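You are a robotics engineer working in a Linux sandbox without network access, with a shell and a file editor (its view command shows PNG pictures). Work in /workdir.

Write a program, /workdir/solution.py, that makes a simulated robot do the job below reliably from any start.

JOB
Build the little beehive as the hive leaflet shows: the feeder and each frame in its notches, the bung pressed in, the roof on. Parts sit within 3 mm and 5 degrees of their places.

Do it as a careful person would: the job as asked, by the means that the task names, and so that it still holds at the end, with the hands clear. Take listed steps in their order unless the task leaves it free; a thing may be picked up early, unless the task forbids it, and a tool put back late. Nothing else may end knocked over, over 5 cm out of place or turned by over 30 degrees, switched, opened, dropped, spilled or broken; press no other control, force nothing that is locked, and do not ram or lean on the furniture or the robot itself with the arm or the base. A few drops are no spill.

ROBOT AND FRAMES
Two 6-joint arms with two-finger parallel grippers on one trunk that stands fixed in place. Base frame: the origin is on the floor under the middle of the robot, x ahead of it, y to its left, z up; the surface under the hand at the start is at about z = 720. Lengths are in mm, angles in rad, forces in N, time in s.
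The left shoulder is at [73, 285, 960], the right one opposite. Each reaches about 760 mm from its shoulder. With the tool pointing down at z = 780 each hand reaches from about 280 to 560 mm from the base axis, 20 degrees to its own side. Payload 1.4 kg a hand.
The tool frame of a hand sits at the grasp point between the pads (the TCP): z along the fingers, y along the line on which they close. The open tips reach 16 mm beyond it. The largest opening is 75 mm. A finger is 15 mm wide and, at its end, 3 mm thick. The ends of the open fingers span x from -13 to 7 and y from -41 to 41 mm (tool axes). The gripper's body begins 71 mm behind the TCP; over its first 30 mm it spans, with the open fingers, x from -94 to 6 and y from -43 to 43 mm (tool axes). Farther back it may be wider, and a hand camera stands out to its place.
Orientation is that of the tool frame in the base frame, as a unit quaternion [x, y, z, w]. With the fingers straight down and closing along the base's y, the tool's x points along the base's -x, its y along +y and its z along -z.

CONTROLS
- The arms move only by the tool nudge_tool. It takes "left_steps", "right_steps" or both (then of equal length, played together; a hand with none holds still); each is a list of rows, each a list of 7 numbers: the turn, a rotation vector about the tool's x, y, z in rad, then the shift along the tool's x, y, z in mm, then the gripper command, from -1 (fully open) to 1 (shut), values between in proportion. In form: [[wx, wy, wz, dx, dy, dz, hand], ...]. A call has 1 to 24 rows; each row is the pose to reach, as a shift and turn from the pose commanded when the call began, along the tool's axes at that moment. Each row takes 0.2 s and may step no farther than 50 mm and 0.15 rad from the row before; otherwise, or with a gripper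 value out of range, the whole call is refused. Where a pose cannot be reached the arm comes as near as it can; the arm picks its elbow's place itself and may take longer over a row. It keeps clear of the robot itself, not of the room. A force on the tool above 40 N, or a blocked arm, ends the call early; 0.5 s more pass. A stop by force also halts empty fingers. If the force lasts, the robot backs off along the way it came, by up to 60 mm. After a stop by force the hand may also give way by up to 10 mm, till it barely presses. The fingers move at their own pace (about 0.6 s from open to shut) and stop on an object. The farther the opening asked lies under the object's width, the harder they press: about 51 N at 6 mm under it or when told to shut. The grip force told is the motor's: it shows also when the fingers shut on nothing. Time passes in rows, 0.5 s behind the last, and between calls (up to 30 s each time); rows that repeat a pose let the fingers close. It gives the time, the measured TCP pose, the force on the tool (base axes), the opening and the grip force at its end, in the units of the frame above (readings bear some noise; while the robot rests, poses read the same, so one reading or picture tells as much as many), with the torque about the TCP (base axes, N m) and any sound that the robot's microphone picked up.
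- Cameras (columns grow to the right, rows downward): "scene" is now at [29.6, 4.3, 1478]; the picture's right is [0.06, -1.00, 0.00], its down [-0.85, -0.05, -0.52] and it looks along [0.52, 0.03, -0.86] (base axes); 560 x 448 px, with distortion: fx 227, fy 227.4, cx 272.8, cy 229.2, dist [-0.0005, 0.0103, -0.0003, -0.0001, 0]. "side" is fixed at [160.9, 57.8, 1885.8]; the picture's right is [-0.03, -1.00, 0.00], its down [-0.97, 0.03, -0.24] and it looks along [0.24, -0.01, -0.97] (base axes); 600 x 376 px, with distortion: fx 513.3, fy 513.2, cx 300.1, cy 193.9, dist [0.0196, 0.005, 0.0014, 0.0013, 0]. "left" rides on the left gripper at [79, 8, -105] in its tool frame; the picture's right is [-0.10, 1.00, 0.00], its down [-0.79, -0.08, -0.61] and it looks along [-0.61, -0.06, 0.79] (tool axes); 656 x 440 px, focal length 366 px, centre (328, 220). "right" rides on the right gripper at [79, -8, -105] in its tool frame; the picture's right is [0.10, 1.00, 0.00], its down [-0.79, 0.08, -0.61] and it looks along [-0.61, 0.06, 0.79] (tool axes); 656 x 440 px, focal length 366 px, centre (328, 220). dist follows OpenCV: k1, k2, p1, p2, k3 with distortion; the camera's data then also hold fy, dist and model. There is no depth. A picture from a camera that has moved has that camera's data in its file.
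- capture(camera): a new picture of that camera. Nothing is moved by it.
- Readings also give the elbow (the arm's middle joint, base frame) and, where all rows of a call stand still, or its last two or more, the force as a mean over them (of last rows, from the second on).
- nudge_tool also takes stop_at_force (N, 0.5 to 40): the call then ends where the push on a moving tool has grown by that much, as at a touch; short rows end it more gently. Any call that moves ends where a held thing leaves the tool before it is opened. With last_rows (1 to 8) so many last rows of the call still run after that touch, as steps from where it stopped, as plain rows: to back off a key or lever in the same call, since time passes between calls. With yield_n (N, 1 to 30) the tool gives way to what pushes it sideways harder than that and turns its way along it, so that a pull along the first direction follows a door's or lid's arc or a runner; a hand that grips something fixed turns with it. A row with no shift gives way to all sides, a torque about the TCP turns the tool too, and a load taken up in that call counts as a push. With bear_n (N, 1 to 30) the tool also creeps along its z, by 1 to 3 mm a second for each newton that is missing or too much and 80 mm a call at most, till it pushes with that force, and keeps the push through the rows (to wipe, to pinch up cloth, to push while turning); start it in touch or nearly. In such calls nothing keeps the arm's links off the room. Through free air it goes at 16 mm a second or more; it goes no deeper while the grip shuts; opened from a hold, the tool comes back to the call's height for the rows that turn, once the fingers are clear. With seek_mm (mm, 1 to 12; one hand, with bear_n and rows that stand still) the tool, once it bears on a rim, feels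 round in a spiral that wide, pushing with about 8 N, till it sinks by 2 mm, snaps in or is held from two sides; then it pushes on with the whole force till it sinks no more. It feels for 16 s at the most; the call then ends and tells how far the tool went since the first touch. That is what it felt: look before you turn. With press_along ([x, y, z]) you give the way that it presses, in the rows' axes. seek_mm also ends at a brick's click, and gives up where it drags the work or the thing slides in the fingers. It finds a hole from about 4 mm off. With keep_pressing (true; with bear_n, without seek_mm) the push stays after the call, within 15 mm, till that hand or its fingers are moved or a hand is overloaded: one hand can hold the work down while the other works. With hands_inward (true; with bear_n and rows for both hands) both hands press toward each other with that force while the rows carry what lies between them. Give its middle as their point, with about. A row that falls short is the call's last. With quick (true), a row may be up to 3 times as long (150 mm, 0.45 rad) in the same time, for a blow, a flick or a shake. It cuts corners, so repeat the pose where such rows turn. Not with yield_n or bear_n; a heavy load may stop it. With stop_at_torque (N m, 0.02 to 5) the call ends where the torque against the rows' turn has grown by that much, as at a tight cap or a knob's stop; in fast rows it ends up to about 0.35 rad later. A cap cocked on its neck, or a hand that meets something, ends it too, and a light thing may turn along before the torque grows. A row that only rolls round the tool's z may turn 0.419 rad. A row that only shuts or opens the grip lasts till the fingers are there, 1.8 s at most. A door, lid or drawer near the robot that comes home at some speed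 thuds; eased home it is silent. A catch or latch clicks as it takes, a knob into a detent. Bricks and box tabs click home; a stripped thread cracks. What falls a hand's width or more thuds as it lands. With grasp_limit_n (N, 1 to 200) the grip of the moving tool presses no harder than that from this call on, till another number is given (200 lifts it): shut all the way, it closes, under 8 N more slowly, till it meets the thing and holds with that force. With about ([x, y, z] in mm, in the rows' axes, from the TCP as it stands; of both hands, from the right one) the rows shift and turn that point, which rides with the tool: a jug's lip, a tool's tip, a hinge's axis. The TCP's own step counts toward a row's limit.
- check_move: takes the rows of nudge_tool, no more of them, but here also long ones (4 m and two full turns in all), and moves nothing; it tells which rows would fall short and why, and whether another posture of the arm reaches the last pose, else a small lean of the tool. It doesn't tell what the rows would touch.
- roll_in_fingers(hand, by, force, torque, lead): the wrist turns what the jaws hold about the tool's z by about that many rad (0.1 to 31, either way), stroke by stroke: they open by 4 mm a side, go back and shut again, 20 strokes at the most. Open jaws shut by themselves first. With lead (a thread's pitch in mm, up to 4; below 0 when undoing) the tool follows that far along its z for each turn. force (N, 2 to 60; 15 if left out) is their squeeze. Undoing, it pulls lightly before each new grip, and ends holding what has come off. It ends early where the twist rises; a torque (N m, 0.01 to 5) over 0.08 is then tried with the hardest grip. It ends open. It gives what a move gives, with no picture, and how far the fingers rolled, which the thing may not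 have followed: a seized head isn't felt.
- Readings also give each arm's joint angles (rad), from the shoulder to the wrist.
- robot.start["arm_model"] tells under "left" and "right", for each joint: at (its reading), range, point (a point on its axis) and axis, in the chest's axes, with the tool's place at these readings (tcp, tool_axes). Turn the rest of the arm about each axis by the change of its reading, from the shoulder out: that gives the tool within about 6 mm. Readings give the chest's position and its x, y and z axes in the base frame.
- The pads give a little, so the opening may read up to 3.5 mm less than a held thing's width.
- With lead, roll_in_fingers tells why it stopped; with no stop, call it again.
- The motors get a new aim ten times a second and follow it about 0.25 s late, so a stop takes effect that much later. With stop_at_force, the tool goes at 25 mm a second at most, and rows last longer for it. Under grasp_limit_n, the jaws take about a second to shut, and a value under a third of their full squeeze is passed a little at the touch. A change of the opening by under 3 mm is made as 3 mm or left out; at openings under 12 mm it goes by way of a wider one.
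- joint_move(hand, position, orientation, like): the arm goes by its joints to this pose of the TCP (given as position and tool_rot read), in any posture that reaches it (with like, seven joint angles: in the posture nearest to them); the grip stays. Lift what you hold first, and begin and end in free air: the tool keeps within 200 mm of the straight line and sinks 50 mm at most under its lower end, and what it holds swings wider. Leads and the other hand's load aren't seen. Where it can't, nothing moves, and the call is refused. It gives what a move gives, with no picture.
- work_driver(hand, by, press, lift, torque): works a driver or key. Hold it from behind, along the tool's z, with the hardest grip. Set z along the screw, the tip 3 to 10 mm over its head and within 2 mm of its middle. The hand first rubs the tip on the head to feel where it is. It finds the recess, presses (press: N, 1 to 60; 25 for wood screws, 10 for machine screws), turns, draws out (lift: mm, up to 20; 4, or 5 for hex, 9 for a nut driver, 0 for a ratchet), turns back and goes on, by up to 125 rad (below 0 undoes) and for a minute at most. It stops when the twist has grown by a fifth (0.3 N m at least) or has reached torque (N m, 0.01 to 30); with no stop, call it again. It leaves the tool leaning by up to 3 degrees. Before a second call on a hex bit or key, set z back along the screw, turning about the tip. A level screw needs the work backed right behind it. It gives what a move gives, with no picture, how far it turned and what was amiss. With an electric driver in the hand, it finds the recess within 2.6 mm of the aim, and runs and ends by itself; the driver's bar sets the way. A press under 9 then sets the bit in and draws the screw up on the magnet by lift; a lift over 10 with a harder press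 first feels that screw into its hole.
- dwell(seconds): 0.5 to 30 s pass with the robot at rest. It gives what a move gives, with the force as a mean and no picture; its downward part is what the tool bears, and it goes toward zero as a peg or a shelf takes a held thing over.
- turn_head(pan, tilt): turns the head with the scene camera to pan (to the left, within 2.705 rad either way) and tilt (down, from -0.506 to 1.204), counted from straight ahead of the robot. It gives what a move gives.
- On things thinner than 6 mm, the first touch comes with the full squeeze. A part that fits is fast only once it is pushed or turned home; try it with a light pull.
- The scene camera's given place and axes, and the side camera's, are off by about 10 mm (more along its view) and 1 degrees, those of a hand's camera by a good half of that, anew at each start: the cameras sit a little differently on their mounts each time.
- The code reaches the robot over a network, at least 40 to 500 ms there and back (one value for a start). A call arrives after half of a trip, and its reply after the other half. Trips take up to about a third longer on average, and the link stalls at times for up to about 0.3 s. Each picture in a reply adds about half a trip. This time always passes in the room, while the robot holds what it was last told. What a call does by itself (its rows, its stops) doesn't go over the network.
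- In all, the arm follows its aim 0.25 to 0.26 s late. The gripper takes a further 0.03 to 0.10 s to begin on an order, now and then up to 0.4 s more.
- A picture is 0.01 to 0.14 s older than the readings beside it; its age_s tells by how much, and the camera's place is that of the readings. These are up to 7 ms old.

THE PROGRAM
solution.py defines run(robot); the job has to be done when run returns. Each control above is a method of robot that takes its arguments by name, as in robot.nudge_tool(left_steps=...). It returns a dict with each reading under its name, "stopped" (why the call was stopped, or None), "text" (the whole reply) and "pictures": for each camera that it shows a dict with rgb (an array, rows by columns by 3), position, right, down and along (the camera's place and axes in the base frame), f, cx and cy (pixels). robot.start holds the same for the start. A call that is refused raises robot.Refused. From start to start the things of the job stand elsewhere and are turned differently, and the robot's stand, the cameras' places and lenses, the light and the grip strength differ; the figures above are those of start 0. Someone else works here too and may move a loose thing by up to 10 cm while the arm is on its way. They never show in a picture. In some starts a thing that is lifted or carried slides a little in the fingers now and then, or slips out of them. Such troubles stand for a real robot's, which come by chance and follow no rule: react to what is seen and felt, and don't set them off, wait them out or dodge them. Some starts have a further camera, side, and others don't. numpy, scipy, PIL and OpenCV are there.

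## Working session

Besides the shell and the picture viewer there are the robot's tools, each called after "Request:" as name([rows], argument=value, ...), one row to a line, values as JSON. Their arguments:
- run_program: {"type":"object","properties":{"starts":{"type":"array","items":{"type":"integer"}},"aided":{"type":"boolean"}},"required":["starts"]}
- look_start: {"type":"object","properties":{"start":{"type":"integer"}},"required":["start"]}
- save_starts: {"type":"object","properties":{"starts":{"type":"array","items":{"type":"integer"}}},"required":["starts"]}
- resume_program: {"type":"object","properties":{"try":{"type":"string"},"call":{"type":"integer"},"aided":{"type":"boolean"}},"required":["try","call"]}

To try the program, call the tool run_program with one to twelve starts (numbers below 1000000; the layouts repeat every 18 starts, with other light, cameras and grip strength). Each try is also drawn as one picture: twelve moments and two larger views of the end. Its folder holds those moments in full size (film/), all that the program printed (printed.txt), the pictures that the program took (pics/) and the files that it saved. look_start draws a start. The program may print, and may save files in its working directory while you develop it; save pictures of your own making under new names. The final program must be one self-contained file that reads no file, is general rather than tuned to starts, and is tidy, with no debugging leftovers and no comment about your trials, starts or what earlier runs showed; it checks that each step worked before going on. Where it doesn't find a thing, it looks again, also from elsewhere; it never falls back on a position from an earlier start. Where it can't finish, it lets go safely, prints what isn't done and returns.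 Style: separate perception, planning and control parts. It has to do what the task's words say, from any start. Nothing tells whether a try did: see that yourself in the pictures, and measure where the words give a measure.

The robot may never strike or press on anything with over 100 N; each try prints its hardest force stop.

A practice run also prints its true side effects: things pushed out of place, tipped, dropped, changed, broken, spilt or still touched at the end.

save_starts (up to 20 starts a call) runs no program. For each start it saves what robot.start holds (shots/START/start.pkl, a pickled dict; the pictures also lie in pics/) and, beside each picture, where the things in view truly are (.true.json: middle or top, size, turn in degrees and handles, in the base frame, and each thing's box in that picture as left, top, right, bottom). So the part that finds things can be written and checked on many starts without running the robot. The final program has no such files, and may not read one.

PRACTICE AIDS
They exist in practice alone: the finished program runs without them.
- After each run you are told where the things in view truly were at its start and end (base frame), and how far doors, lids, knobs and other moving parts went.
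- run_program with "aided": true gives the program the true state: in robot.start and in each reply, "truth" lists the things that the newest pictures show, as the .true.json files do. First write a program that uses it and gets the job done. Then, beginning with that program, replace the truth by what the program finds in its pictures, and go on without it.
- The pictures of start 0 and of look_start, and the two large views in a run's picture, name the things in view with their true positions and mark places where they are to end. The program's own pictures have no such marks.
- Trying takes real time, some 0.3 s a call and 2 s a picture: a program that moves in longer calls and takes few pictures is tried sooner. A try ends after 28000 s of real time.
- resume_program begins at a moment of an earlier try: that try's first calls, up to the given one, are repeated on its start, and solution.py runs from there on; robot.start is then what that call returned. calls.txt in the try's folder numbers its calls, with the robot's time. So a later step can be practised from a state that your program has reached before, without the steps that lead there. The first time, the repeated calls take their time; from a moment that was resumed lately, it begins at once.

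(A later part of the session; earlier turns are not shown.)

View /workdir/runs/026_start51/film.png

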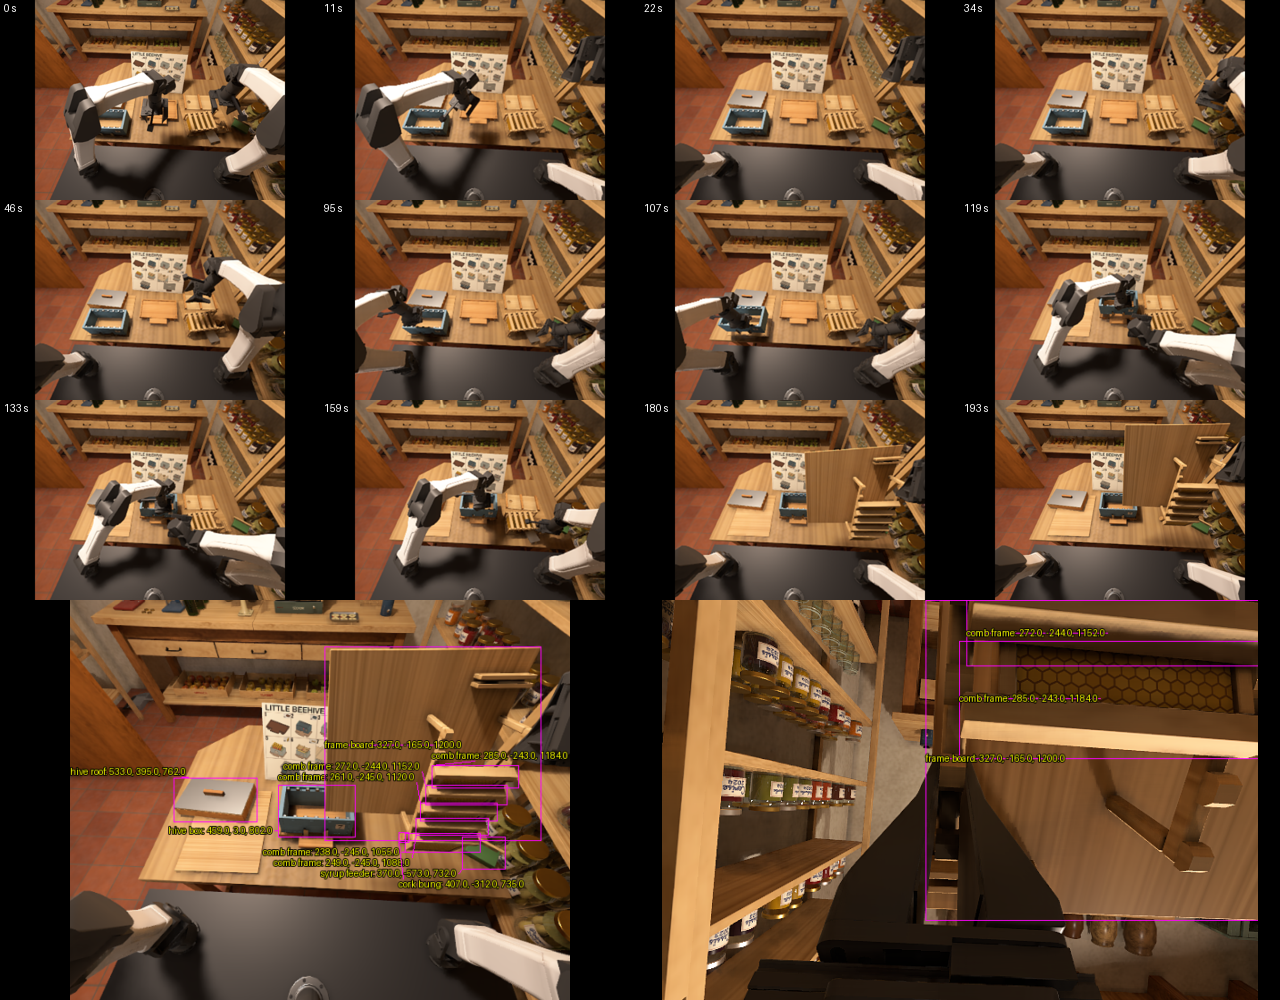

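```bash
cd /workdir; sed -n '/^PLAN box/,$p' runs/026_start49/log.txt | grep -v "^shot" | head -120 | cut -c1-200
```

```text
PLAN box ['l w13 t11 a0 @[60.  0. 69.]']
  go left [331.6 400.2 859.1] call 27
   see floor True 0.84 n210 [-2.1 -1.5  2.1 -0.1 -0.1 -0.3]
   see box True 0.87 n515 [-1.6 -4.8  0.7 -0.  -0.1 -1.3]
  line_up [ 0.8 -0.1] call 29
  line_up [1.  0.3] call 32
  fingers left 0 13.9 52.5 [0.1, 0.4, 1.6]
   see box True 0.84 n322 [ 0.1  2.2 -0.2  0.2 -0.1 -0.1]
PLAN box ['l w13 t12 a0 @[60. -2. 69.]']
  NOTE 37 stopped in row 7 (left hand): the held thing left the tool; the commanded pose is now the measured one [] [0.2, 0.4, 0.5] [-0.2, -1.3, 0.3]
PRINT Trouble: the left arm was stopped in row 7 (left hand): the held thing left the tool; the commanded pose is now the measured one.
  fingers left 0 0.0 36.6 [-0.4, 0.9, 1.1]
  go left [ 187.2  509.  1226.9] call 40
  go right [ 304.9 -301.3 1233.5] call 42
  go left [242.3 270.5 958.3] call 43
   see floor True 0.69/0.68 n690 [-0.5 -1.1  0.1 -0.1  0.1 -0. ]
  go left [373.9 202.  983.6] call 45
   see floor True 0.92 n352 [-0.8  1.1 -0.6  0.1  0.2  0.3]
  search box 0.45:-1(337,309,782|4/0) 0.45:-4(357,310,782|-176/5) 0.43:-27(348,314,780|-175/5)
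  go left [171.  446.3 986.8] call 47
   see floor False 0.34/0.44 n291 [  4.2  16.4 -10.5   1.4   0.1   0.7]
   see roof True 0.73/0.74 n222 [-0.6  6.2  0.6 -2.   2.4 -1. ]
  search box 0.74:523(363,308,801|-176/18) 0.53:155(349,306,792|2/7) 0.50:96(333,310,824|3/7)
  misfit box [268.7  24.7] sd [2.8 2.8 2.7 0.9 0.8 0.8] [-35.9 266.1  30.5]
PLAN box ['l w13 t0 a0 @[-60.   0.  68.]']
  go left [391.3 309.5 892.5] call 49
   see roof True 0.74/0.73 n224 [-0.8  3.1 -1.1  0.3  0.5 -0.3]
   see box True 0.87 n598 [-5.3 -0.9  2.8  0.   0.8 -0.1]
  line_up [0.3 0. ] call 51
  line_up [0.5 0.2] call 54
  fingers left 0 13.9 52.1 [-0.9, 0.1, 0.9]
   see box True 0.75/0.76/0.75 n263 [ 0.1 -0.2  0.2 -0.3 -0.1 -0.2]
PLAN box ['l w13 t0 a0 @[-60.   0.  68.]']
  go left [345.1  43.5 856.7] call 59
  go right [ 317.3 -167.8  873.9] call 60
   see floor True 0.85 n128 [-1.6 -2.7 -0.1 -0.3  0.2  0. ]
   see box True 0.85 n265 [-0.2  0.2  0.1  0.1  0.1 -0. ]
   see floor True 0.77/0.77 n276 [-4.2 -0.9 -1.1 -0.1  0.3  0.4]
   see box True 0.64/0.63/0.63/0.63 n361 [-0.3  3.1  0.4  0.3  0.1  0.4]
  line_up [3.  0.6] call 62
   see floor True 0.75/0.77 n34 [ 0.1 -0.3  0.1 -0.   0.   0. ]
   see box True 0.85 n265 [ 0.1 -1.3 -0.1 -0.2 -0.  -0.2]
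   see floor True 0.76/0.75 n245 [-0.3 -0.3  0.4  0.1  0.   0.1]
   see box True 0.64/0.65/0.65/0.65 n356 [-0.4  1.9  0.2  0.2  0.   0.3]
  line_up [1.  0.2] call 66
  feel True [3.4 6.2] [-4.4, 3.1, 0.2] call 67
  bear -0.15 [348.3  39.6 830.5] [-4.6, 4.1, 2.1] call 68
   see floor True 0.80 n34 [ 0.9 -0.3  0.3 -0.  -0.2  0. ]
   see box True 0.83 n266 [ 0.3 -1.   0.1 -0.1 -0.2 -0.2]
   see floor True 0.75/0.75 n244 [ 0.  -0.  -0.1 -0.   0.1  0. ]
   see box True 0.67/0.66/0.66/0.67 n338 [-0.3  1.3 -0.   0.3 -0.1  0.3]
  misfit box [1.5 7.6] sd [0.4 0.9 0.5 0.3 0.2 0.2] [ 2.4 -0.8 36.1]
   see floor True 0.82 n34 [ 0.6  0.5 -0.2  0.  -0.  -0.1]
   see box True 0.85 n268 [-0.  -0.9 -0.2 -0.2  0.1 -0. ]
   see floor True 0.75/0.75 n242 [-0.2 -0.2  0.3  0.   0.   0. ]
   see box True 0.68/0.68/0.68/0.69 n348 [-0.9  0.4 -0.2  0.3 -0.  -0.1]
  line_up [ 1.1 -2. ] call 74
  feel True [3.6 6.3] [-3.9, 2.8, -1.3] call 75
  bear -0.15 [349.9  40.5 831.1] [-4.7, 3.2, 1.2] call 76
   see floor True 0.83 n34 [ 0.6  0.4  0.2  0.  -0.1  0.1]
   see box True 0.84 n268 [ 0.3 -0.7  0.4 -0.2 -0.1  0.1]
   see floor True 0.74/0.75 n247 [ 0.1 -0.2  0.  -0.   0.   0. ]
   see box True 0.66/0.67/0.67/0.67 n339 [-0.2  0.9  0.   0.4 -0.1  0. ]
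  misfit box [2.5 8.1] sd [0.4 0.9 0.5 0.3 0.2 0.2] [ 2.9 -1.7 36.5]
   see floor True 0.80 n34 [ 0.1  0.2 -0.1  0.  -0.  -0. ]
   see box True 0.84 n268 [-0.  -0.8 -0.2 -0.3  0.1  0. ]
   see floor True 0.74/0.73 n249 [-0.1  0.1  0.2  0.   0.   0.1]
   see box True 0.67/0.67/0.68/0.67 n350 [-0.3  0.9 -0.1  0.3 -0.1 -0.1]
  line_up [1.7 1. ] call 85
  feel False [3.3 7.4] [-0.4, 0.9, -1.5] call 86
   see floor True 0.87 n33 [-0.1  0.1 -0.   0.   0.  -0. ]
   see box True 0.85 n267 [ 0.2 -1.   0.  -0.3 -0.   0.1]
   see floor True 0.75/0.76 n247 [ 0.2  0.2  0.5  0.1 -0.  -0. ]
   see box True 0.65/0.66/0.66/0.66 n350 [-0.2  1.2  0.2  0.3  0.   0.1]
  line_up [1.2 0.1] call 93
  feel False [2.5 7. ] [-0.3, -1.3, -1.3] call 94
   see floor True 0.97 n33 [-0.3 -0.3  0.1 -0.   0.   0. ]
   see box True 0.86 n268 [ 0.1 -0.8 -0.2 -0.2 -0.  -0. ]
   see floor True 0.76/0.77 n248 [ 0.2 -0.1  0.6  0.1  0.  -0. ]
   see box True 0.66/0.67/0.67/0.67 n353 [ 0.5  1.7  0.1  0.3 -0.   0. ]
  line_up [ 0.6 -0.9] call 97
  feel False [2.5 7.6] [-0.3, -0.2, -1.1] call 98
   see floor True 0.81 n33 [ 0.3  0.2 -0.1  0.  -0.  -0. ]
   see box True 0.85 n268 [-0.1 -0.8 -0.3 -0.3  0.1 -0. ]
   see floor True 0.75/0.75 n254 [-0.2 -0.2  0.4  0.   0.   0.1]
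   see box True 0.67/0.67/0.67/0.67 n353 [-0.5  0.8  0.1  0.3  0.  -0.1]
  line_up [1. 0.] call 103
  feel False [4.  7.2] [-0.7, -0.6, -1.3] call 104
   see floor True 0.78 n34 [ 0.3  0.1 -0.   0.  -0.  -0. ]
   see box True 0.85 n267 [ 0.1 -0.9 -0.1 -0.3 -0.   0.1]
   see floor True 0.75/0.75 n253 [-0.4 -0.2  0.5  0.1  0.  -0. ]
   see box True 0.66/0.66/0.66/0.65 n353 [-0.7  0.3  0.1  0.2 -0.1 -0.1]
  line_up [ 0.4 -0.1] call 107
  feel False [3.6 7.2] [-0.6, 0.7, -0.6] call 108
   see floor True 0.95 n48 [-0.5 -0.1 -0.   0.   0.   0.1]
   see box True 0.86 n267 [ 0.2 -0.9  0.  -0.3  0.   0.1]
   see floor True 0.75/0.76 n252 [-0.  -0.2  0.6  0.1  0.  -0. ]
   see box True 0.63/0.64/0.64/0.63 n349 [ 0.1  0.9  0.2  0.2 -0.1  0.2]
  line_up [1.2 0.5] call 111
  feel False [4.2 7.3] [2.0, -0.7, 0.0] call 112
PRINT Trouble: the box did not go into its place.
  fingers left 0 13.9 51.6 [1.4, -0.8, -1.8]
  misfit box [3.  8.3] sd [0.4 0.9 0.5 0.3 0.2 0.2] [ 3.2 -2.  36.6]
  go right [ 306.6 -302.1 1227.6] call 115
PLAN box ['l w13 t0 a0 @[-60.  -1.  67.]']
  go left [347.7  41.9 856.5] call 116
  go right [ 319.  -168.6  874. ] call 117
   see floor True 0.84 n182 [-0.2  0.1 -0.3  0.   0.   0.1]
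   see box True 0.87 n267 [-0.  -0.7 -0.3 -0.2  0.1 -0.1]
   see floor True 0.77/0.78 n287 [-1.5  0.7  0.2  0.   0.1  0.1]
   see box True 0.63/0.63/0.63/0.62 n366 [-0.5  2.   0.   0.3  0.1  0.1]
  line_up [0.9 0.9] call 119
   see floor True 0.89 n50 [-0.2 -0.  -0.   0.   0.   0. ]
   see box True 0.88 n267 [ 0.2 -1.1 -0.1 -0.3 -0.1 -0.1]
   see floor True 0.75/0.75 n255 [-0.1 -0.3  0.2  0.   0.   0. ]
   see box True 0.62/0.63/0.64/0.64 n350 [ 0.   1.7  0.2  0.2 -0.   0.3]
  line_up [0.7 0.3] call 123
  feel False [2.8 6.8] [-0.9, -0.4, 0.7] call 124
   see floor True 0.80 n33 [ 0.3  0.3 -0.1  0.  -0.  -0. ]
   see box True 0.85 n269 [ 0.1 -0.7 -0.2 -0.  -0.  -0.1]
```

View /workdir/runs/026_start49/film.png

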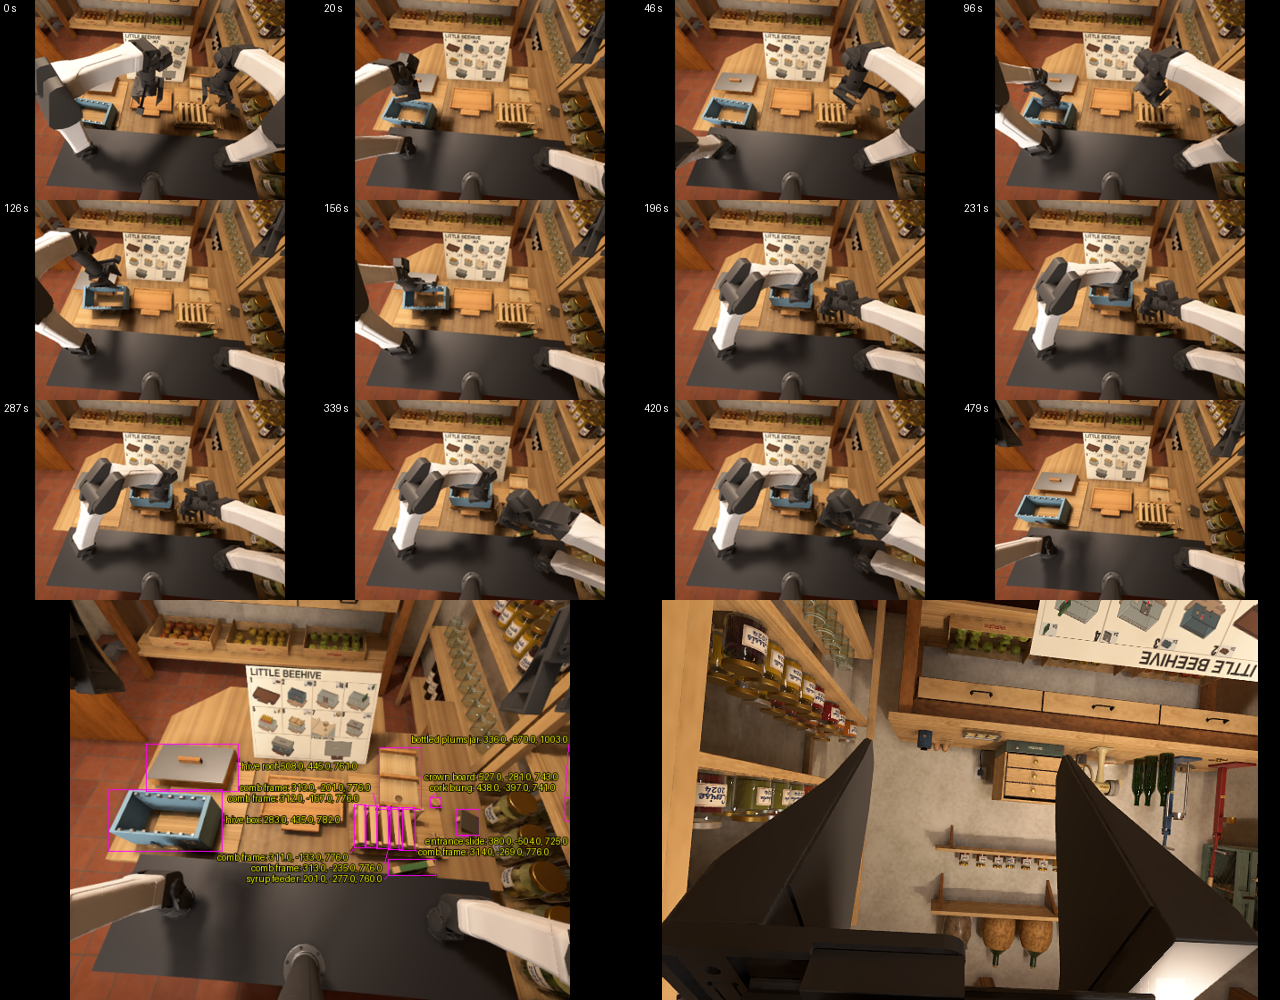

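```bash
cd /workdir; sed -n '/^PLAN roof/,$p' runs/026_start40/log.txt | grep -v "^shot" | head -30 | cut -c1-200; grep "search roof" runs/026_start40/log.txt; echo; sed -n '/^PLAN crown/,$p' runs/026_start53/log.txt | grep -v "^shot" | head -150 | cut -c1-200
```

```text
PLAN roof ['l~ w15 t65 a-30 @[  0. -24.  56.]', 'r w15 t64 a0 @[ 0. 12. 56.]']
  go left [661.2 362.3 803.7] call 358
   see roof False 0.68/0.69 n333 [-1.5 -2.7  5.3 -1.1  1.3 -2. ]
  search roof 0.74:87(702,423,758|-1/3) 0.61:66(671,535,757|13/4) 0.61:53(709,499,756|-2/2)
  misfit roof [ 407.  -112.7] sd [3.3 3.3 3.6 1.4 1.4 1.3] [110.9 390.4 -24.3]
PLAN roof ['l~ w15 t65 a-30 @[  0. -24.  56.]', 'r w15 t64 a0 @[ 0. 12. 56.]']
  go left [661.3 355.2 805.3] call 360
   see roof False 0.64/0.65 n287 [ 1.1 -4.9  0.1 -0.   0.  -0.2]
  search roof 0.72:85(704,419,758|-1/3) 0.54:35(664,546,754|32/5) 0.55:33(663,519,757|18/5)
   see roof True 0.64 n287 [ 1.1 -4.9  0.1 -0.   0.  -0.2]
  line_up [ 3.3 -1.9] call 365
  line_up [0.8 0.9] call 368
  fingers left 0 15.8 59.3 [3.2, 0.0, -0.3]
   see roof True 0.87 n59 [-0.4 14.4  4.   1.   0.4  0. ]
PLAN roof None
PRINT Trouble: the roof cannot be brought to its place as it is held.
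  fingers left 0 15.8 58.9 [1.7, -0.5, -3.4]
  misfit roof [415.5 -87.4] sd [1.9 2.5 4.3 1.8 0.3 0.6] [120.9 397.    2.6]
  go right [ 275.1 -418.9 1236.2] call 374
PRINT Trouble: there is no room to lay the roof down.
  fingers left 0 15.8 59.4 [3.6, -1.4, -2.5]
  misfit roof [415.6 -87.3] sd [2.  2.5 4.3 1.8 0.3 0.6] [119.8 397.4   2.1]
PLAN roof None
PRINT Trouble: the roof cannot be brought to its place as it is held.
  fingers left 0 15.8 58.6 [6.4, -0.9, -3.3]
  misfit roof [415.3 -87.6] sd [2.  2.5 4.3 1.8 0.3 0.6] [118.3 397.3   0.1]
PRINT Trouble: there is no room to lay the roof down.
  fingers left 0 15.8 58.9 [-7.3, 0.6, -3.4]
  misfit roof [415.  -90.3] sd [2.  2.5 4.3 1.8 0.3 0.6] [114.8 398.2  -3. ]
PLAN roof None
  search roof 0.82:209(693,432,754|0/4) 0.67:121(693,460,754|0/4) 0.53:45(675,445,762|0/2)
  search roof 0.74:87(702,423,758|-1/3) 0.61:66(671,535,757|13/4) 0.61:53(709,499,756|-2/2)
  search roof 0.72:85(704,419,758|-1/3) 0.54:35(664,546,754|32/5) 0.55:33(663,519,757|18/5)

PLAN crown ['r w13 t39 a0 @[ 0.  0. 20.]', 'r w13 t49 a0 @[ 0.  0. 20.]']
  go left [ 307.1  298.3 1238.2] call 371
  go right [ 647.  -319.8  798.5] call 373
   see rack True 0.63 n165 [ 0.2  1.4 -0.2  0.   0.1 -0.1]
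   see crown True 0.71/0.71 n137 [-0.9 -0.1  1.4 -0.2 -0.6 -0. ]
  line_up [1.5 1.2] call 375
  line_up [ 0.4 -0.5] call 376
  fingers right 0 13.4 57.2 [-3.4, -0.2, 0.2]
   see crown True 0.75/0.75/0.67 n159 [ 2.3 -1.  -1.6 -0.7  0.7 -0.4]
PLAN crown ['r w13 t40 a0 @[-1.  1. 21.]', 'r w13 t49 a0 @[ 0.  0. 20.]']
  go right [617.2  -5.5 902.1] call 381
   see crown True 0.63/0.62/0.61 n290 [-1.1  0.3 -1.9  0.2  0.1 -0.1]
  bear -0.15 [619.2  -7.4 885.2] [-4.0, -1.9, 0.5] call 385
  bear 0.0 [619.6  -7.4 885.4] [-1.0, 0.6, -1.2] call 386
  fingers right 37 37.4 0.0 [-1.5, -0.6, -0.1]
  misfit crown [1.9 1.8] sd [2.3 2.6 2.7 2.  2.  2. ] [  1.9  -0.5 106.2]
   see box True 0.75/0.78 n44 [ 0.5  1.   0.7  0.1 -0.1  0. ]
   see crown True 0.64/0.64 n367 [-0.7  0.7 -0.2  0.2 -0.3  0.2]
  misfit crown [1.  0.9] sd [0.8 0.7 0.5 0.2 0.3 0.3] [  0.8  -0.7 105.4]
  misfit crown [1.  0.9] sd [0.8 0.7 0.5 0.2 0.3 0.3] [  0.8  -0.7 105.4]
  misfit crown [1.  0.9] sd [0.8 0.7 0.5 0.2 0.3 0.3] [  0.8  -0.7 105.4]
  misfit bung [ 331.3 -128.7] sd [3.4 3.2 3.7 1.3 1.3 2.1] [-327.8 -131.3 -128. ]
PLAN bung ['r w31 t55 a0 @[ 0.  0. 19.]']
  go right [ 363.8 -246.6  782.6] call 392
   see rack True 0.66/0.66 n736 [-0.4 -2.1 -0.7  0.1  0.   0.1]
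   see bung False 0.63/0.63 n116 [ 1.  -1.8 -4.9 -0.5 -2.2  0.6]
  search bung 0.58:19(403,-282,733|6/2) 0.53:11(349,-410,745|7/3) 0.53:10(328,-409,741|7/0)
   see bung True 0.63 n116 [ 1.  -1.8 -4.9 -0.5 -2.2  0.6]
  line_up [1.5 0.5] call 394
  line_up [ 0.9 -0.6] call 395
  fingers right 0 29.8 56.5 [-1.1, -0.3, 0.8]
   see bung True 0.67/0.67/0.63 n88 [-1.2  1.6 -1.5  3.6  2.9 -0.1]
PLAN bung ['r w31 t58 a0 @[ 1. -1. 20.]']
  go right [658.2 -75.4 914. ] call 401
  go left [636.7  55.7 914.1] call 402
   see crown True 0.54/0.66 n200 [-1.   1.9  0.2 -0.3  0.4 -0.1]
   see bung True 0.70/0.74/0.73 n87 [ 0.9 -1.  -0.2  0.8  1.  -0.1]
   see crown True 0.69/0.69 n335 [-1.4 -1.2  0.7 -0.1  0.1  0.3]
   see bung True 0.63/0.64/0.56/0.63 n36 [ 0.1  0.1 -0.   0.1  0.1 -0. ]
  line_up [ 0.7 -2. ] call 406
   see crown True 0.55/0.61 n239 [ 1.8 -3.5 -1.4 -0.5  0.  -0.7]
   see bung True 0.66/0.66/0.69 n88 [ 0.5 -0.5 -0.2 -0.4  0.2  0.2]
   see crown True 0.68/0.67 n312 [ 0.  -0.2 -0.1  0.   0.1  0. ]
   see bung None 0.76 n16 [-1.2  1.  -0.3  0.5  0.8 -0. ]
  line_up [ 0.8 -0.5] call 410
  feel True [2.8 0.6] [5.3, 4.2, 0.7] call 411
  bear -0.15 [657.1 -77.  881. ] [3.7, 1.9, 2.3] call 412
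   see crown True 0.68/0.71 n179 [ 1.6 -2.5 -0.2 -0.3 -0.3 -0.1]
   see bung True 0.75/0.73/0.78 n55 [ 0.5 -0.4 -0.1  0.   0.4  0.3]
   see crown True 0.68/0.68 n293 [ 0.1  0.8  0.1 -0.   0.   0. ]
   see bung None 0.00 n0 [-0.  0.  0.  0.  0.  0.]
  misfit bung [1.  0.3] sd [1.2 1.2 1.1 1.5 1.5 1.2] [ -0.6 -81.3   1.2]
  bear 0.0 [654.2 -74.2 880.4] [-0.3, 0.1, -0.4] call 415
  fingers right 46 45.8 0.0 [0.8, 1.5, 0.6]
  misfit bung [1.8 0. ] sd [1.7 1.7 1.6 1.8 1.8 1.6] [ -0.8 -80.4   0.9]
   see crown True 0.71/0.71 n335 [-0.2  0.1  0.  -0.   0.  -0. ]
   see bung True 0.68/0.68 n40 [ 0.9 -0.8  0.5  0.1 -0.5  0. ]
   see crown True 0.57/0.55 n298 [ 0.5 -0.7  0.5 -0.2 -0.  -0.1]
   see bung True 0.79 n79 [ 1.2 -1.   0.   0.2 -0.3 -0. ]
  misfit bung [0.8 0.6] sd [0.6 0.7 0.3 0.5 0.5 1.5] [  0.5 -81.4   1.5]
  misfit bung [0.8 0.6] sd [0.6 0.7 0.3 0.5 0.5 1.5] [  0.5 -81.4   1.5]
  misfit bung [0.8 0.6] sd [0.6 0.7 0.3 0.5 0.5 1.5] [  0.5 -81.4   1.5]
  go left [ 302.9  298.6 1235.7] call 421
  go right [655.3 -77.6 927.6] call 422
  fingers right 0 0.0 43.1 [-2.8, -1.4, -0.6]
   see crown True 0.66/0.63 n179 [ 1.5 -2.5 -1.1  0.1 -0.2 -0.3]
   see bung True 0.71 n107 [ 0.3 -0.9  0.3 -0.1  0.2  0.4]
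  line_up [1.4 0.2] call 425
  bear -0.3 [658.1 -76.6 897.2] [0.0, 0.5, 3.5] call 427
  NOTE 428  ['heard: snap'] [-0.4, 0.5, 1.1] [-9.6, -3.9, 3.5]
  push right 2.2 True [655.1 -76.5 895.7] call 428
  bear 0.0 [656.8 -77.4 896.7] [10.2, 5.0, 1.0] call 429
  misfit crown [1.2 0.9] sd [1.4 1.1 0.5 0.1 0.2 0.3] [ -0.   -1.2 105.5]
   see box None 0.00 n0 [0. 0. 0. 0. 0. 0.]
   see crown True 0.66/0.65 n184 [ 0.7  0.2  0.2  0.2 -0.3 -0. ]
  misfit crown [1.2 0.9] sd [1.4 1.1 0.5 0.2 0.2 0.3] [ -0.   -1.2 105.5]
  misfit crown [1.2 0.9] sd [1.4 1.1 0.5 0.2 0.2 0.3] [ -0.   -1.2 105.5]
  misfit crown [1.2 0.9] sd [1.4 1.1 0.5 0.2 0.2 0.3] [ -0.   -1.2 105.5]
  misfit roof [ 350.2 -118.5] sd [3.7 3.5 3.9 1.1 1.1 1.1] [ 83.6 340.1 -24. ]
PLAN roof None
  go left [703.3 337.8 840.6] call 432
  fingers left 0 0.0 43.4 [2.6, 1.0, -0.7]
   see roof True 0.73/0.75 n173 [ 7.3 11.1  0.8  0.6 -0.3 -2.7]
  misfit roof [ 341.2 -115.5] sd [2.  2.3 1.7 0.4 0.4 0.7] [ 76.5 332.1 -22.5]
PLAN roof None
  go left [700.2 321.7 838.9] call 435
  fingers left 0 0.0 44.5 [-0.3, 1.0, -0.9]
   see roof True 0.78 n180 [ 3.   4.8 -0.1 -0.6  0.7  1.1]
  line_up [ 0.7 -0.2] call 439
  bear -1.0 [697.8 321.7 810.4] [-8.4, -0.7, 9.2] call 441
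  glide left [-120.    0.    0.] [10.4  0.   1.8] call 442
  bear 0.0 [588.1 319.1 812.8] [-2.5, -0.4, 0.2] call 443
  go right [ 305.  -298.1 1238.7] call 445
  go left [402.9 321.5 893.9] call 446
   see floor True 0.76/0.81 n255 [-1.1  8.1 -2.   0.8  0.2  0.8]
  go left [516.2 385.4 944.4] call 448
  search roof 0.82:265(601,317,758|178/0) 0.68:166(600,296,758|179/1)
  misfit roof [ 326.5 -116.8] sd [3.  2.9 3.  1.  1.  1. ] [-26.7 325.7 -23.4]
PLAN roof None
  go left [598.1 317.2 844.7] call 450
  fingers left 0 0.0 27.8 [-1.0, 0.2, 0.5]
   see floor True 0.70 n111 [ 1.1  3.  -2.1  0.1  0.1  0.3]
   see roof True 0.84 n187 [ 1.3  3.   0.7  0.6 -0.  -0.8]
  line_up [1.2 2.2] call 453
  bear -1.0 [597.6 314.9 812.4] [-7.6, -1.3, 8.6] call 455
  glide left [-24.   0.   0.] [21.5  1.1  3.2] call 456
  bear 0.0 [596.6 316.2 813.5] [-2.2, -0.1, 0.9] call 457
  go left [437.5 300.9 921.5] call 459
   see floor True 0.79 n165 [ 1.2  3.7 -1.8  0.2  0.   0.2]
  go left [383.4 392.8 914.9] call 461
   see floor True 0.84 n298 [-0.2  1.9 -2.8  0.3  0.1  0. ]
  search roof 0.86:286(599,316,759|177/0) 0.67:159(581,315,771|177/1) 0.57:80(633,314,761|177/9)
  misfit roof [ 323.7 -117.8] sd [3.  2.9 2.9 1.  1.  0.9] [-28.1 322.5 -22.9]
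PLAN roof None
  go left [596.5 316.3 842.4] call 463
  fingers left 0 0.0 39.1 [1.9, 0.4, -0.2]
   see floor True 0.68 n104 [-0.2  0.2 -0.9 -0.1  0.1  0.1]
   see roof True 0.83 n186 [ 0.1  0.  -0.1  0.1  0.3 -0.4]
  line_up [ 0.8 -1. ] call 466
  bear -1.0 [595.3 317.7 812.6] [-1.3, -0.2, 10.4] call 468
  glide left [-24.   0.   0.] [19.3  1.6  3.5] call 469
  bear 0.0 [591.9 317.8 814.8] [5.7, -0.2, -1.3] call 470
  go left [450.5 335.2 940.7] call 472
   see floor True 0.77 n130 [ 0.7  2.5 -1.7  0.1  0.   0.1]
  go left [352.4 327.9 885.4] call 474
   see floor True 0.77/0.80 n288 [-0.2  0.5 -0.2  0.1 -0.   0.1]
  search roof 0.83:277(600,316,758|177/0) 0.68:171(598,294,761|178/0) 0.67:151(599,342,760|178/0)
  misfit roof [ 322.7 -118.3] sd [3.  2.9 2.9 1.  1.  0.9] [-26.5 321.7 -23.7]
PLAN roof None
  go left [596.1 316.7 839.3] call 476
  fingers left 0 0.0 44.2 [0.7, 0.8, 0.6]
   see floor True 0.69 n108 [-0.1 -0.3 -0.4 -0.1  0.1  0. ]
   see roof True 0.86 n186 [ 1.8 -0.5  0.5  0.2  0.1 -0.3]
  line_up [ 0.4 -0.3] call 479
  bear -1.0 [595.9 317.7 812.3] [-7.2, -1.1, 9.2] call 481
  glide left [-24.   0.   0.] [20.3  1.2  3.5] call 482
  bear 0.0 [594.3 316.8 814.7] [9.7, 0.6, -1.1] call 483
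  go left [449.5 320.6 940.4] call 485
   see floor True 0.77 n152 [-0.6  0.7 -1.1  0.1  0.  -0. ]
  go left [365.1 332.2 884.6] call 487
   see floor True 0.79 n284 [-0.5  0.  -0.7  0.1  0.  -0. ]
  search roof 0.84:276(600,316,758|177/0) 0.68:169(597,290,760|177/0) 0.68:164(581,309,773|177/2)
  misfit roof [ 322.7 -118.6] sd [2.9 2.9 2.9 1.  1.  0.9] [-26.3 321.7 -24. ]
PLAN roof None
  go left [596.5 316.5 843. ] call 489
  fingers left 0 0.0 43.4 [-3.1, 0.0, 0.1]
   see floor True 0.67 n108 [-0.6 -0.8 -0.3 -0.1  0.1 -0. ]
   see roof True 0.85 n186 [ 1.8 -0.2  0.6  0.2  0.1 -0.3]
  line_up [ 0.3 -1.8] call 494
  bear -1.0 [594.7 317.7 812.5] [-1.2, 0.0, 9.5] call 496
```

View /workdir/runs/026_start53/film.png

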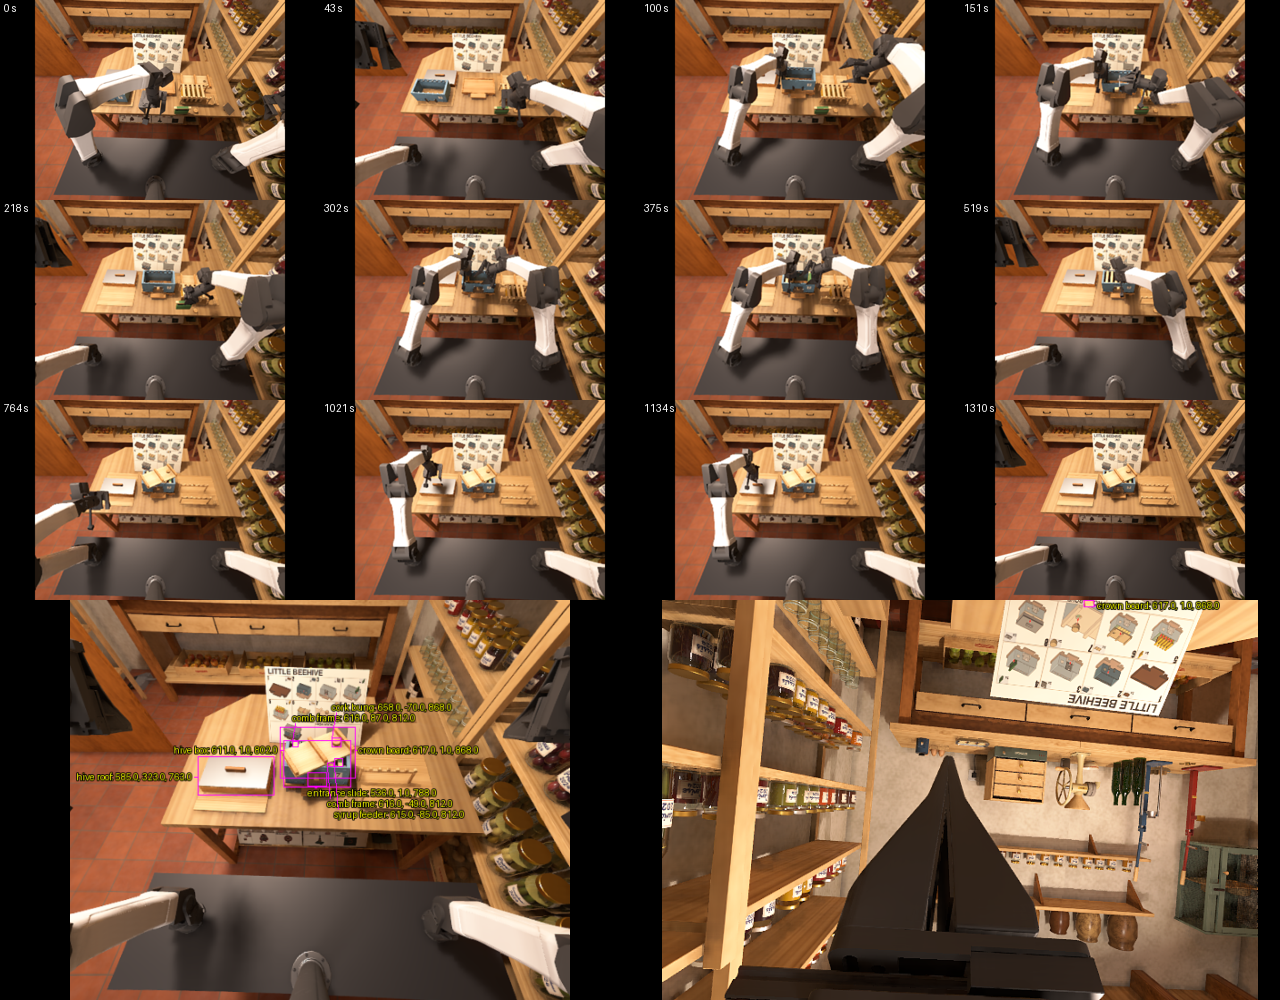

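```bash
cd /workdir; sed -n '/^PLAN slide/,$p' runs/026_start48/log.txt | grep  "glide\|search slide\|PLAN slide [^N]" | cut -c1-140 | head -50; echo; sed -n '/^PLAN feeder/,$p' runs/026_start48/log.txt | cut -c1-170 | head -150
```

```text
  glide right [24.  0.  0.] [-11.9  -1.2  -0.6] call 66
  search slide 0.94:103(468,-131,736|16/71) 0.93:93(467,-132,737|-163/108) 0.72:78(474,-130,754|-163/71)
  search slide 0.96:190(468,-132,736|16/71) 0.95:165(467,-132,737|-163/108) 0.95:164(467,-132,737|-163/108)
  glide right [24.  0.  0.] [-10.9   1.2  -0.6] call 85
  search slide 0.93:100(469,-132,736|17/71) 0.93:92(468,-132,737|-163/108) 0.80:76(466,-129,740|102/98)
  search slide 0.97:194(468,-132,736|17/70) 0.95:168(467,-132,737|-163/109) 0.95:168(467,-132,737|-163/109)
  glide right [24.  0.  0.] [-10.4   0.8  -0.6] call 103
  search slide 0.95:121(469,-132,736|17/71) 0.93:104(468,-132,738|-162/109) 0.73:90(474,-130,757|15/109)
  glide right [24.  0.  0.] [-12.2  -0.6   0.2] call 118
  search slide 0.94:109(469,-134,736|17/71) 0.92:92(468,-134,737|-163/109) 0.71:78(475,-132,754|-162/71)
  glide right [24.  0.  0.] [-12.1  -1.2   0.9] call 134
  search slide 0.94:109(471,-134,736|16/71) 0.93:94(470,-134,737|-164/108) 0.93:93(469,-134,738|-164/109)
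  glide right [24.  0.  0.] [-11.   -0.    0.5] call 151
  search slide 0.94:109(472,-134,736|16/71) 0.93:92(471,-134,737|-164/108) 0.71:76(477,-132,755|-163/71)
  glide right [24.  0.  0.] [-11.4  -1.8   0.5] call 166
  search slide 0.94:110(472,-134,736|16/71) 0.93:93(471,-134,737|-164/108) 0.71:75(477,-132,755|-163/71)
  glide right [24.  0.  0.] [-11.4  -0.1   0.2] call 181
  search slide 0.93:106(473,-133,736|17/71) 0.91:91(472,-133,738|-163/109) 0.71:75(478,-131,756|16/109)
  glide right [24.  0.  0.] [-9.9 -0.8 -0.1] call 197
  search slide 0.94:107(474,-134,736|17/71) 0.92:90(473,-133,738|-163/109) 0.69:71(477,-132,758|-163/70)
  glide right [24.  0.  0.] [-11.9  -0.3   0.1] call 212
  search slide 0.94:108(474,-134,736|17/71) 0.92:90(472,-134,738|-163/109) 0.71:74(478,-132,756|-163/70)
  glide right [24.  0.  0.] [-10.4  -0.4  -0.2] call 227
  search slide 0.93:108(475,-134,736|16/71) 0.92:92(474,-134,738|-163/109) 0.71:79(480,-132,755|-163/71)
  glide right [24.  0.  0.] [-11.    0.3   0. ] call 243
  search slide 0.93:103(475,-134,736|16/71) 0.92:87(474,-134,737|-164/109) 0.68:66(480,-132,755|-163/70)
  glide right [24.  0.  0.] [-12.   -0.8   0.5] call 258
  search slide 0.95:109(476,-134,736|16/70) 0.92:91(475,-134,737|-164/109) 0.70:74(482,-132,754|-163/71)
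  glide right [24.  0.  0.] [-9.9  0.3 -0.4] call 273
  search slide 0.93:102(477,-134,736|16/70) 0.90:84(475,-134,737|-163/109) 0.69:69(481,-132,755|-163/70)
  glide right [24.  0.  0.] [-9.9 -0.4 -0.3] call 289
  search slide 0.92:102(477,-134,736|16/71) 0.91:85(476,-134,737|-163/108) 0.81:70(473,-128,740|93/91)
  glide right [24.  0.  0.] [-11.9  -1.2   0.5] call 304
  search slide 0.91:106(479,-133,734|16/71) 0.92:88(476,-134,738|-163/109) 0.69:73(483,-132,755|-163/71)
PLAN slide ['r~ w66 t90 a0 @[ 3.  0. 70.]', 'l w18 t29 a0 @[-15.   0.  66.]']
PLAN slide ['r~ w66 t89 a0 @[ 3.  0. 73.]', 'l w18 t29 a0 @[-15.   0.  66.]']
PLAN slide ['l w18 t31 a0 @[-15.  -0.  66.]']

PLAN feeder ['r w18 t9 a0 @[ 0.  0. -0.]']
  go left [ 193.4  505.2 1233.5] call 356
  go right [ 297.8 -307.6  868. ] call 358
shot 86 right call 359 t 686 real 2673 cpu 197 mem 486
   see rack True 0.76/0.77 n455 [-0.3 -1.1  0.4 -0.4  0.2 -0.3]
   see feeder True 0.80 n206 [-1.3 -1.4  2.1 -0.3 -0.1  0.2]
  line_up [0.6 1.7] call 360
  line_up [ 1.  -0.2] call 361
  fingers right 0 17.2 58.0 [0.7, 0.4, 0.9]
  NOTE 363 stopped in row 7 (right hand): the held thing left the tool; the commanded pose is now the measured one [] [0.1, -0.7, -1.3] [-0.7, -1.1, -2.0]
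PRINT Trouble: the right arm was stopped in row 7 (right hand): the held thing left the tool; the commanded pose is now the measured one.
  fingers right 0 0.0 40.6 [0.7, -0.1, 0.1]
  go right [ 298.9 -295.9 1237.2] call 365
  go right [ 212.9 -275.4  950.1] call 366
shot 87 right call 367 t 700 real 2734 cpu 198 mem 487
   see rack True 0.71/0.72 n742 [-0.8 -0.9 -0.3 -0.2  0.1 -0. ]
  go right [ 321.7 -239.1  983.1] call 368
shot 88 right call 369 t 704 real 2745 cpu 199 mem 487
   see rack True 0.73/0.77 n595 [ 0.9 -0.8  0.3 -0.1 -0.3 -0.2]
  search feeder 0.77:128(309,-307,777|0/0) 0.44:-3(299,-326,745|0/89) 0.41:-11(308,-305,733|-68/88)
  misfit feeder [293.7 -34.2] sd [2.9 2.8 3.  1.  1.  0.9] [-101.6 -360.4   57.3]
PLAN feeder ['r w18 t9 a0 @[ 0.  0. -0.]']
  go right [ 297.8 -308.2  869.1] call 370
shot 89 right call 371 t 713 real 2779 cpu 202 mem 487
   see rack True 0.76/0.76 n469 [-0.1 -0.5  0.4  0.1  0.2 -0.3]
   see feeder True 0.84 n223 [ 0.  -0.5  0.9  0.3 -0.2  0.4]
  line_up [ 1.  -0.3] call 372
  line_up [0.4 0.8] call 373
  fingers right 0 17.3 57.2 [-1.3, 0.7, 0.9]
shot 90 right call 376 t 721 real 2805 cpu 203 mem 487
   see feeder True 0.79 n172 [ 0.4 -0.6 -0.1  0.4 -0.1  0.6]
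PLAN feeder ['r w18 t9 a0 @[-0.  1. -0.]']
  go right [408.5 -31.6 949.4] call 378
  go left [326.   53.  928.2] call 379
shot 91 right call 380 t 731 real 2849 cpu 204 mem 487
   see box True 0.83 n445 [-1.2  0.5 -0.5 -0.2 -0.   0.5]
   see feeder True 0.76/0.79/0.78 n174 [ 0.2  0.1 -0.3 -0.2 -0.1 -0.2]
shot 92 left call 381 t 731 real 2856 cpu 204 mem 487
   see box True 0.79 n549 [-0.3 -0.8  0.3  0.1 -0.4 -0. ]
   see feeder True 0.80 n181 [ 0.3  0.2 -0.5 -0.  -0.7 -0.3]
  line_up [3.4 1.1] call 381
shot 93 right call 383 t 735 real 2877 cpu 205 mem 487
   see box True 0.79 n496 [ 1.  -0.6  0.3  0.1  0.  -0.1]
   see feeder True 0.80 n130 [ 0.1 -0.1  0.2 -0.1  0.5 -0.1]
shot 94 left call 384 t 735 real 2882 cpu 205 mem 487
   see box True 0.79 n495 [-0.4  0.3  0.   0.1 -0.   0.1]
   see feeder True 0.80 n155 [ 0.1  0.3 -0.6  0.  -0.7  0.1]
  line_up [ 0.7 -1.4] call 386
  feel False [ 2.2 13.6] [5.0, 4.0, 3.7] call 388
shot 95 right call 390 t 741 real 2918 cpu 206 mem 487
   see box True 0.78 n491 [-0.2  0.8  0.1  0.   0.   0. ]
   see feeder True 0.79 n129 [-0.1 -0.2  0.6 -0.   0.5 -0.2]
shot 96 left call 391 t 741 real 2923 cpu 206 mem 487
   see box True 0.79 n492 [-0.  -0.4 -0.   0.  -0.   0. ]
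   see feeder True 0.80 n156 [ 0.   0.1 -0.1  0.  -0.3  0.1]
  line_up [ 0.6 -0. ] call 391
  feel False [ 2.9 13.6] [6.3, 4.4, 2.3] call 393
shot 97 right call 395 t 745 real 2947 cpu 207 mem 487
   see box True 0.77/0.76 n475 [-0.5  0.7  0.2  0.1  0.   0. ]
   see feeder True 0.79 n126 [-0.5 -0.1  0.6 -0.1  0.5  0. ]
shot 98 left call 396 t 745 real 2953 cpu 207 mem 487
   see box True 0.79 n486 [ 0.2 -0.3  0.   0.   0.   0. ]
   see feeder True 0.81 n152 [ 0.9  0.1 -0.8  0.1 -0.5 -0. ]
  line_up [1.6 1.8] call 400
  feel False [ 3.4 13.4] [1.1, -0.8, 2.6] call 402
shot 99 right call 404 t 753 real 2996 cpu 208 mem 487
   see box True 0.79 n504 [-0.8 -0.1 -0.6 -0.   0.2  0. ]
   see feeder True 0.80 n130 [-0.5 -0.2  0.6 -0.   0.3  0. ]
shot 100 left call 405 t 753 real 3000 cpu 208 mem 487
   see box True 0.79 n474 [ 0.4 -0.  -0.1 -0.  -0.   0. ]
   see feeder True 0.78 n160 [ 0.8  0.3 -0.5  0.  -0.2  0.1]
  line_up [1.1 2.3] call 405
  feel False [ 2.7 12.7] [1.0, 0.2, 3.4] call 407
shot 101 right call 409 t 758 real 3027 cpu 209 mem 487
   see box True 0.77/0.77 n488 [-0.7  1.   0.4  0.1 -0.   0.1]
   see feeder True 0.81 n128 [-0.9 -0.2  0.6 -0.1  0.4 -0. ]
shot 102 left call 410 t 758 real 3035 cpu 209 mem 487
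   see box True 0.79 n484 [ 0.5 -0.4 -0.1  0.  -0.  -0. ]
   see feeder True 0.80 n153 [ 0.7  0.1 -0.5 -0.  -0.3  0.1]
  line_up [ 1.  -1.3] call 410
  feel False [ 3.  12.7] [-1.3, -1.6, 2.9] call 412
shot 103 right call 414 t 763 real 3063 cpu 210 mem 487
   see box True 0.76/0.76 n489 [ 0.6 -0.9  0.2 -0.   0.  -0.1]
   see feeder True 0.79 n126 [-0.7 -0.1  0.4 -0.1  0.3  0. ]
shot 104 left call 415 t 763 real 3072 cpu 211 mem 487
   see box True 0.80 n477 [-0.2  0.3 -0.2  0.  -0.  -0. ]
   see feeder True 0.80 n149 [ 0.5  0.4 -0.9  0.2 -0.6  0.2]
  line_up [ 0.4 -0.2] call 419
  feel False [ 2.6 13.1] [5.9, 2.3, 6.6] call 422
shot 105 right call 424 t 772 real 3133 cpu 211 mem 487
   see box True 0.80 n483 [-1.7  1.  -0.   0.   0.1  0.1]
   see feeder True 0.82 n126 [-0.9 -0.2  1.4 -0.1  0.8 -0.2]
shot 106 left call 425 t 772 real 3140 cpu 211 mem 487
   see box True 0.80 n481 [ 0.3 -0.3 -0.1  0.  -0.  -0. ]
   see feeder True 0.78 n155 [ 0.8  0.1 -0.5  0.1 -0.6 -0.1]
  line_up [2.7 1.6] call 429
  feel False [ 3.1 13.8] [4.1, 1.7, 4.7] call 431
shot 107 right call 433 t 780 real 3203 cpu 212 mem 487
   see box True 0.79 n488 [-0.2 -1.7 -0.5 -0.1  0.2 -0.1]
   see feeder True 0.79 n127 [-0.4 -0.2  0.3  0.   0.3 -0. ]
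shot 108 left call 434 t 780 real 3210 cpu 212 mem 487
   see box True 0.79 n478 [ 0.   0.5 -0.2  0.  -0.  -0. ]
   see feeder True 0.80 n153 [ 0.9  0.4 -0.9  0.2 -0.4  0.2]
  line_up [1.1 0.8] call 436
  feel False [ 3.4 14.3] [4.0, 1.7, 4.6] call 439
PRINT Trouble: the feeder did not go into its place.
  fingers right 0 17.3 57.8 [2.9, 0.4, 4.3]
  misfit feeder [ 2.9 12.5] sd [0.5 0.4 0.5 0.3 0.3 0.2] [ -2.3 -83.8 104.2]
  go left [ 192.6  507.5 1229.8] call 442
PLAN feeder ['r w18 t8 a0 @[-2.  0.  2.]']
  go right [404.8 -29.  951.9] call 443
  go left [333.6  57.2 937.5] call 444
shot 109 right call 445 t 800 real 3337 cpu 213 mem 487
   see box True 0.83 n512 [ 0.6  0.9  0.   0.  -0.1  0. ]
   see feeder True 0.79 n174 [-1.4 -0.1  1.3 -0.2  0.9 -0. ]
shot 110 left call 446 t 800 real 3342 cpu 213 mem 487
   see box True 0.83 n521 [-0.7 -1.  -0.5 -0.  -0.1 -0.2]
   see feeder True 0.79 n190 [ 0.   0.3  0.1  0.1 -0.5 -0.2]
  line_up [2.6 2.2] call 447
shot 111 right call 449 t 804 real 3363 cpu 214 mem 487
   see box True 0.80 n500 [ 0.8 -0.2 -0.1  0.  -0.  -0.2]
   see feeder True 0.82 n129 [-0.  -0.2  0.   0.   0.3  0.1]
shot 112 left call 450 t 804 real 3368 cpu 214 mem 487
   see box True 0.82 n465 [-0.1 -0.  -0.1 -0.  -0.   0.1]
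   see feeder True 0.82 n157 [ 0.5  0.4 -1.   0.1 -0.1  0.1]
  line_up [ 1.2 -0.1] call 451
  feel False [ 2.8 12.9] [-4.8, -2.9, 1.4] call 453
shot 113 right call 455 t 810 real 3407 cpu 215 mem 487
   see box True 0.78 n487 [ 0.8  0.1  0.9  0.1 -0.1 -0.1]
   see feeder True 0.76/0.78/0.79 n126 [-0.4 -0.1  0.5 -0.1  0.  -0.1]
shot 114 left call 456 t 810 real 3414 cpu 215 mem 487
   see box True 0.81 n462 [-0.2  0.  -0.1  0.  -0.   0.1]
   see feeder True 0.80 n151 [ 0.4  0.4 -0.6  0.1 -0.3  0.3]
  line_up [ 0.8 -0.3] call 457
  feel False [ 2.8 13.7] [7.2, 3.5, 4.3] call 460
shot 115 right call 462 t 816 real 3463 cpu 216 mem 487
   see box True 0.80 n493 [-0.9 -0.  -0.8 -0.1  0.1 -0. ]
   see feeder True 0.80 n129 [-0.7 -0.2  0.9 -0.2  0.6 -0.2]
shot 116 left call 463 t 816 real 3469 cpu 216 mem 487
   see box True 0.82 n466 [ 0.  0.  0.  0. -0.  0.]
   see feeder True 0.80 n156 [ 0.6  0.1 -0.4  0.2 -0.5 -0. ]
  line_up [2.2 1. ] call 467
  feel False [ 3.2 12.8] [-3.4, -1.9, 1.7] call 469
shot 117 right call 471 t 824 real 3518 cpu 216 mem 487
   see box True 0.80 n489 [-0.2  0.3  0.1  0.   0.   0. ]
   see feeder True 0.81 n129 [-0.8 -0.2  0.6 -0.1  0.6 -0.1]
shot 118 left call 472 t 824 real 3522 cpu 217 mem 487
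   see box True 0.82 n470 [ 0.1  0.  -0.1  0.  -0.   0. ]
   see feeder True 0.79 n157 [ 0.6  0.3 -0.8  0.2 -0.2  0. ]
  line_up [1.  0.6] call 473
```

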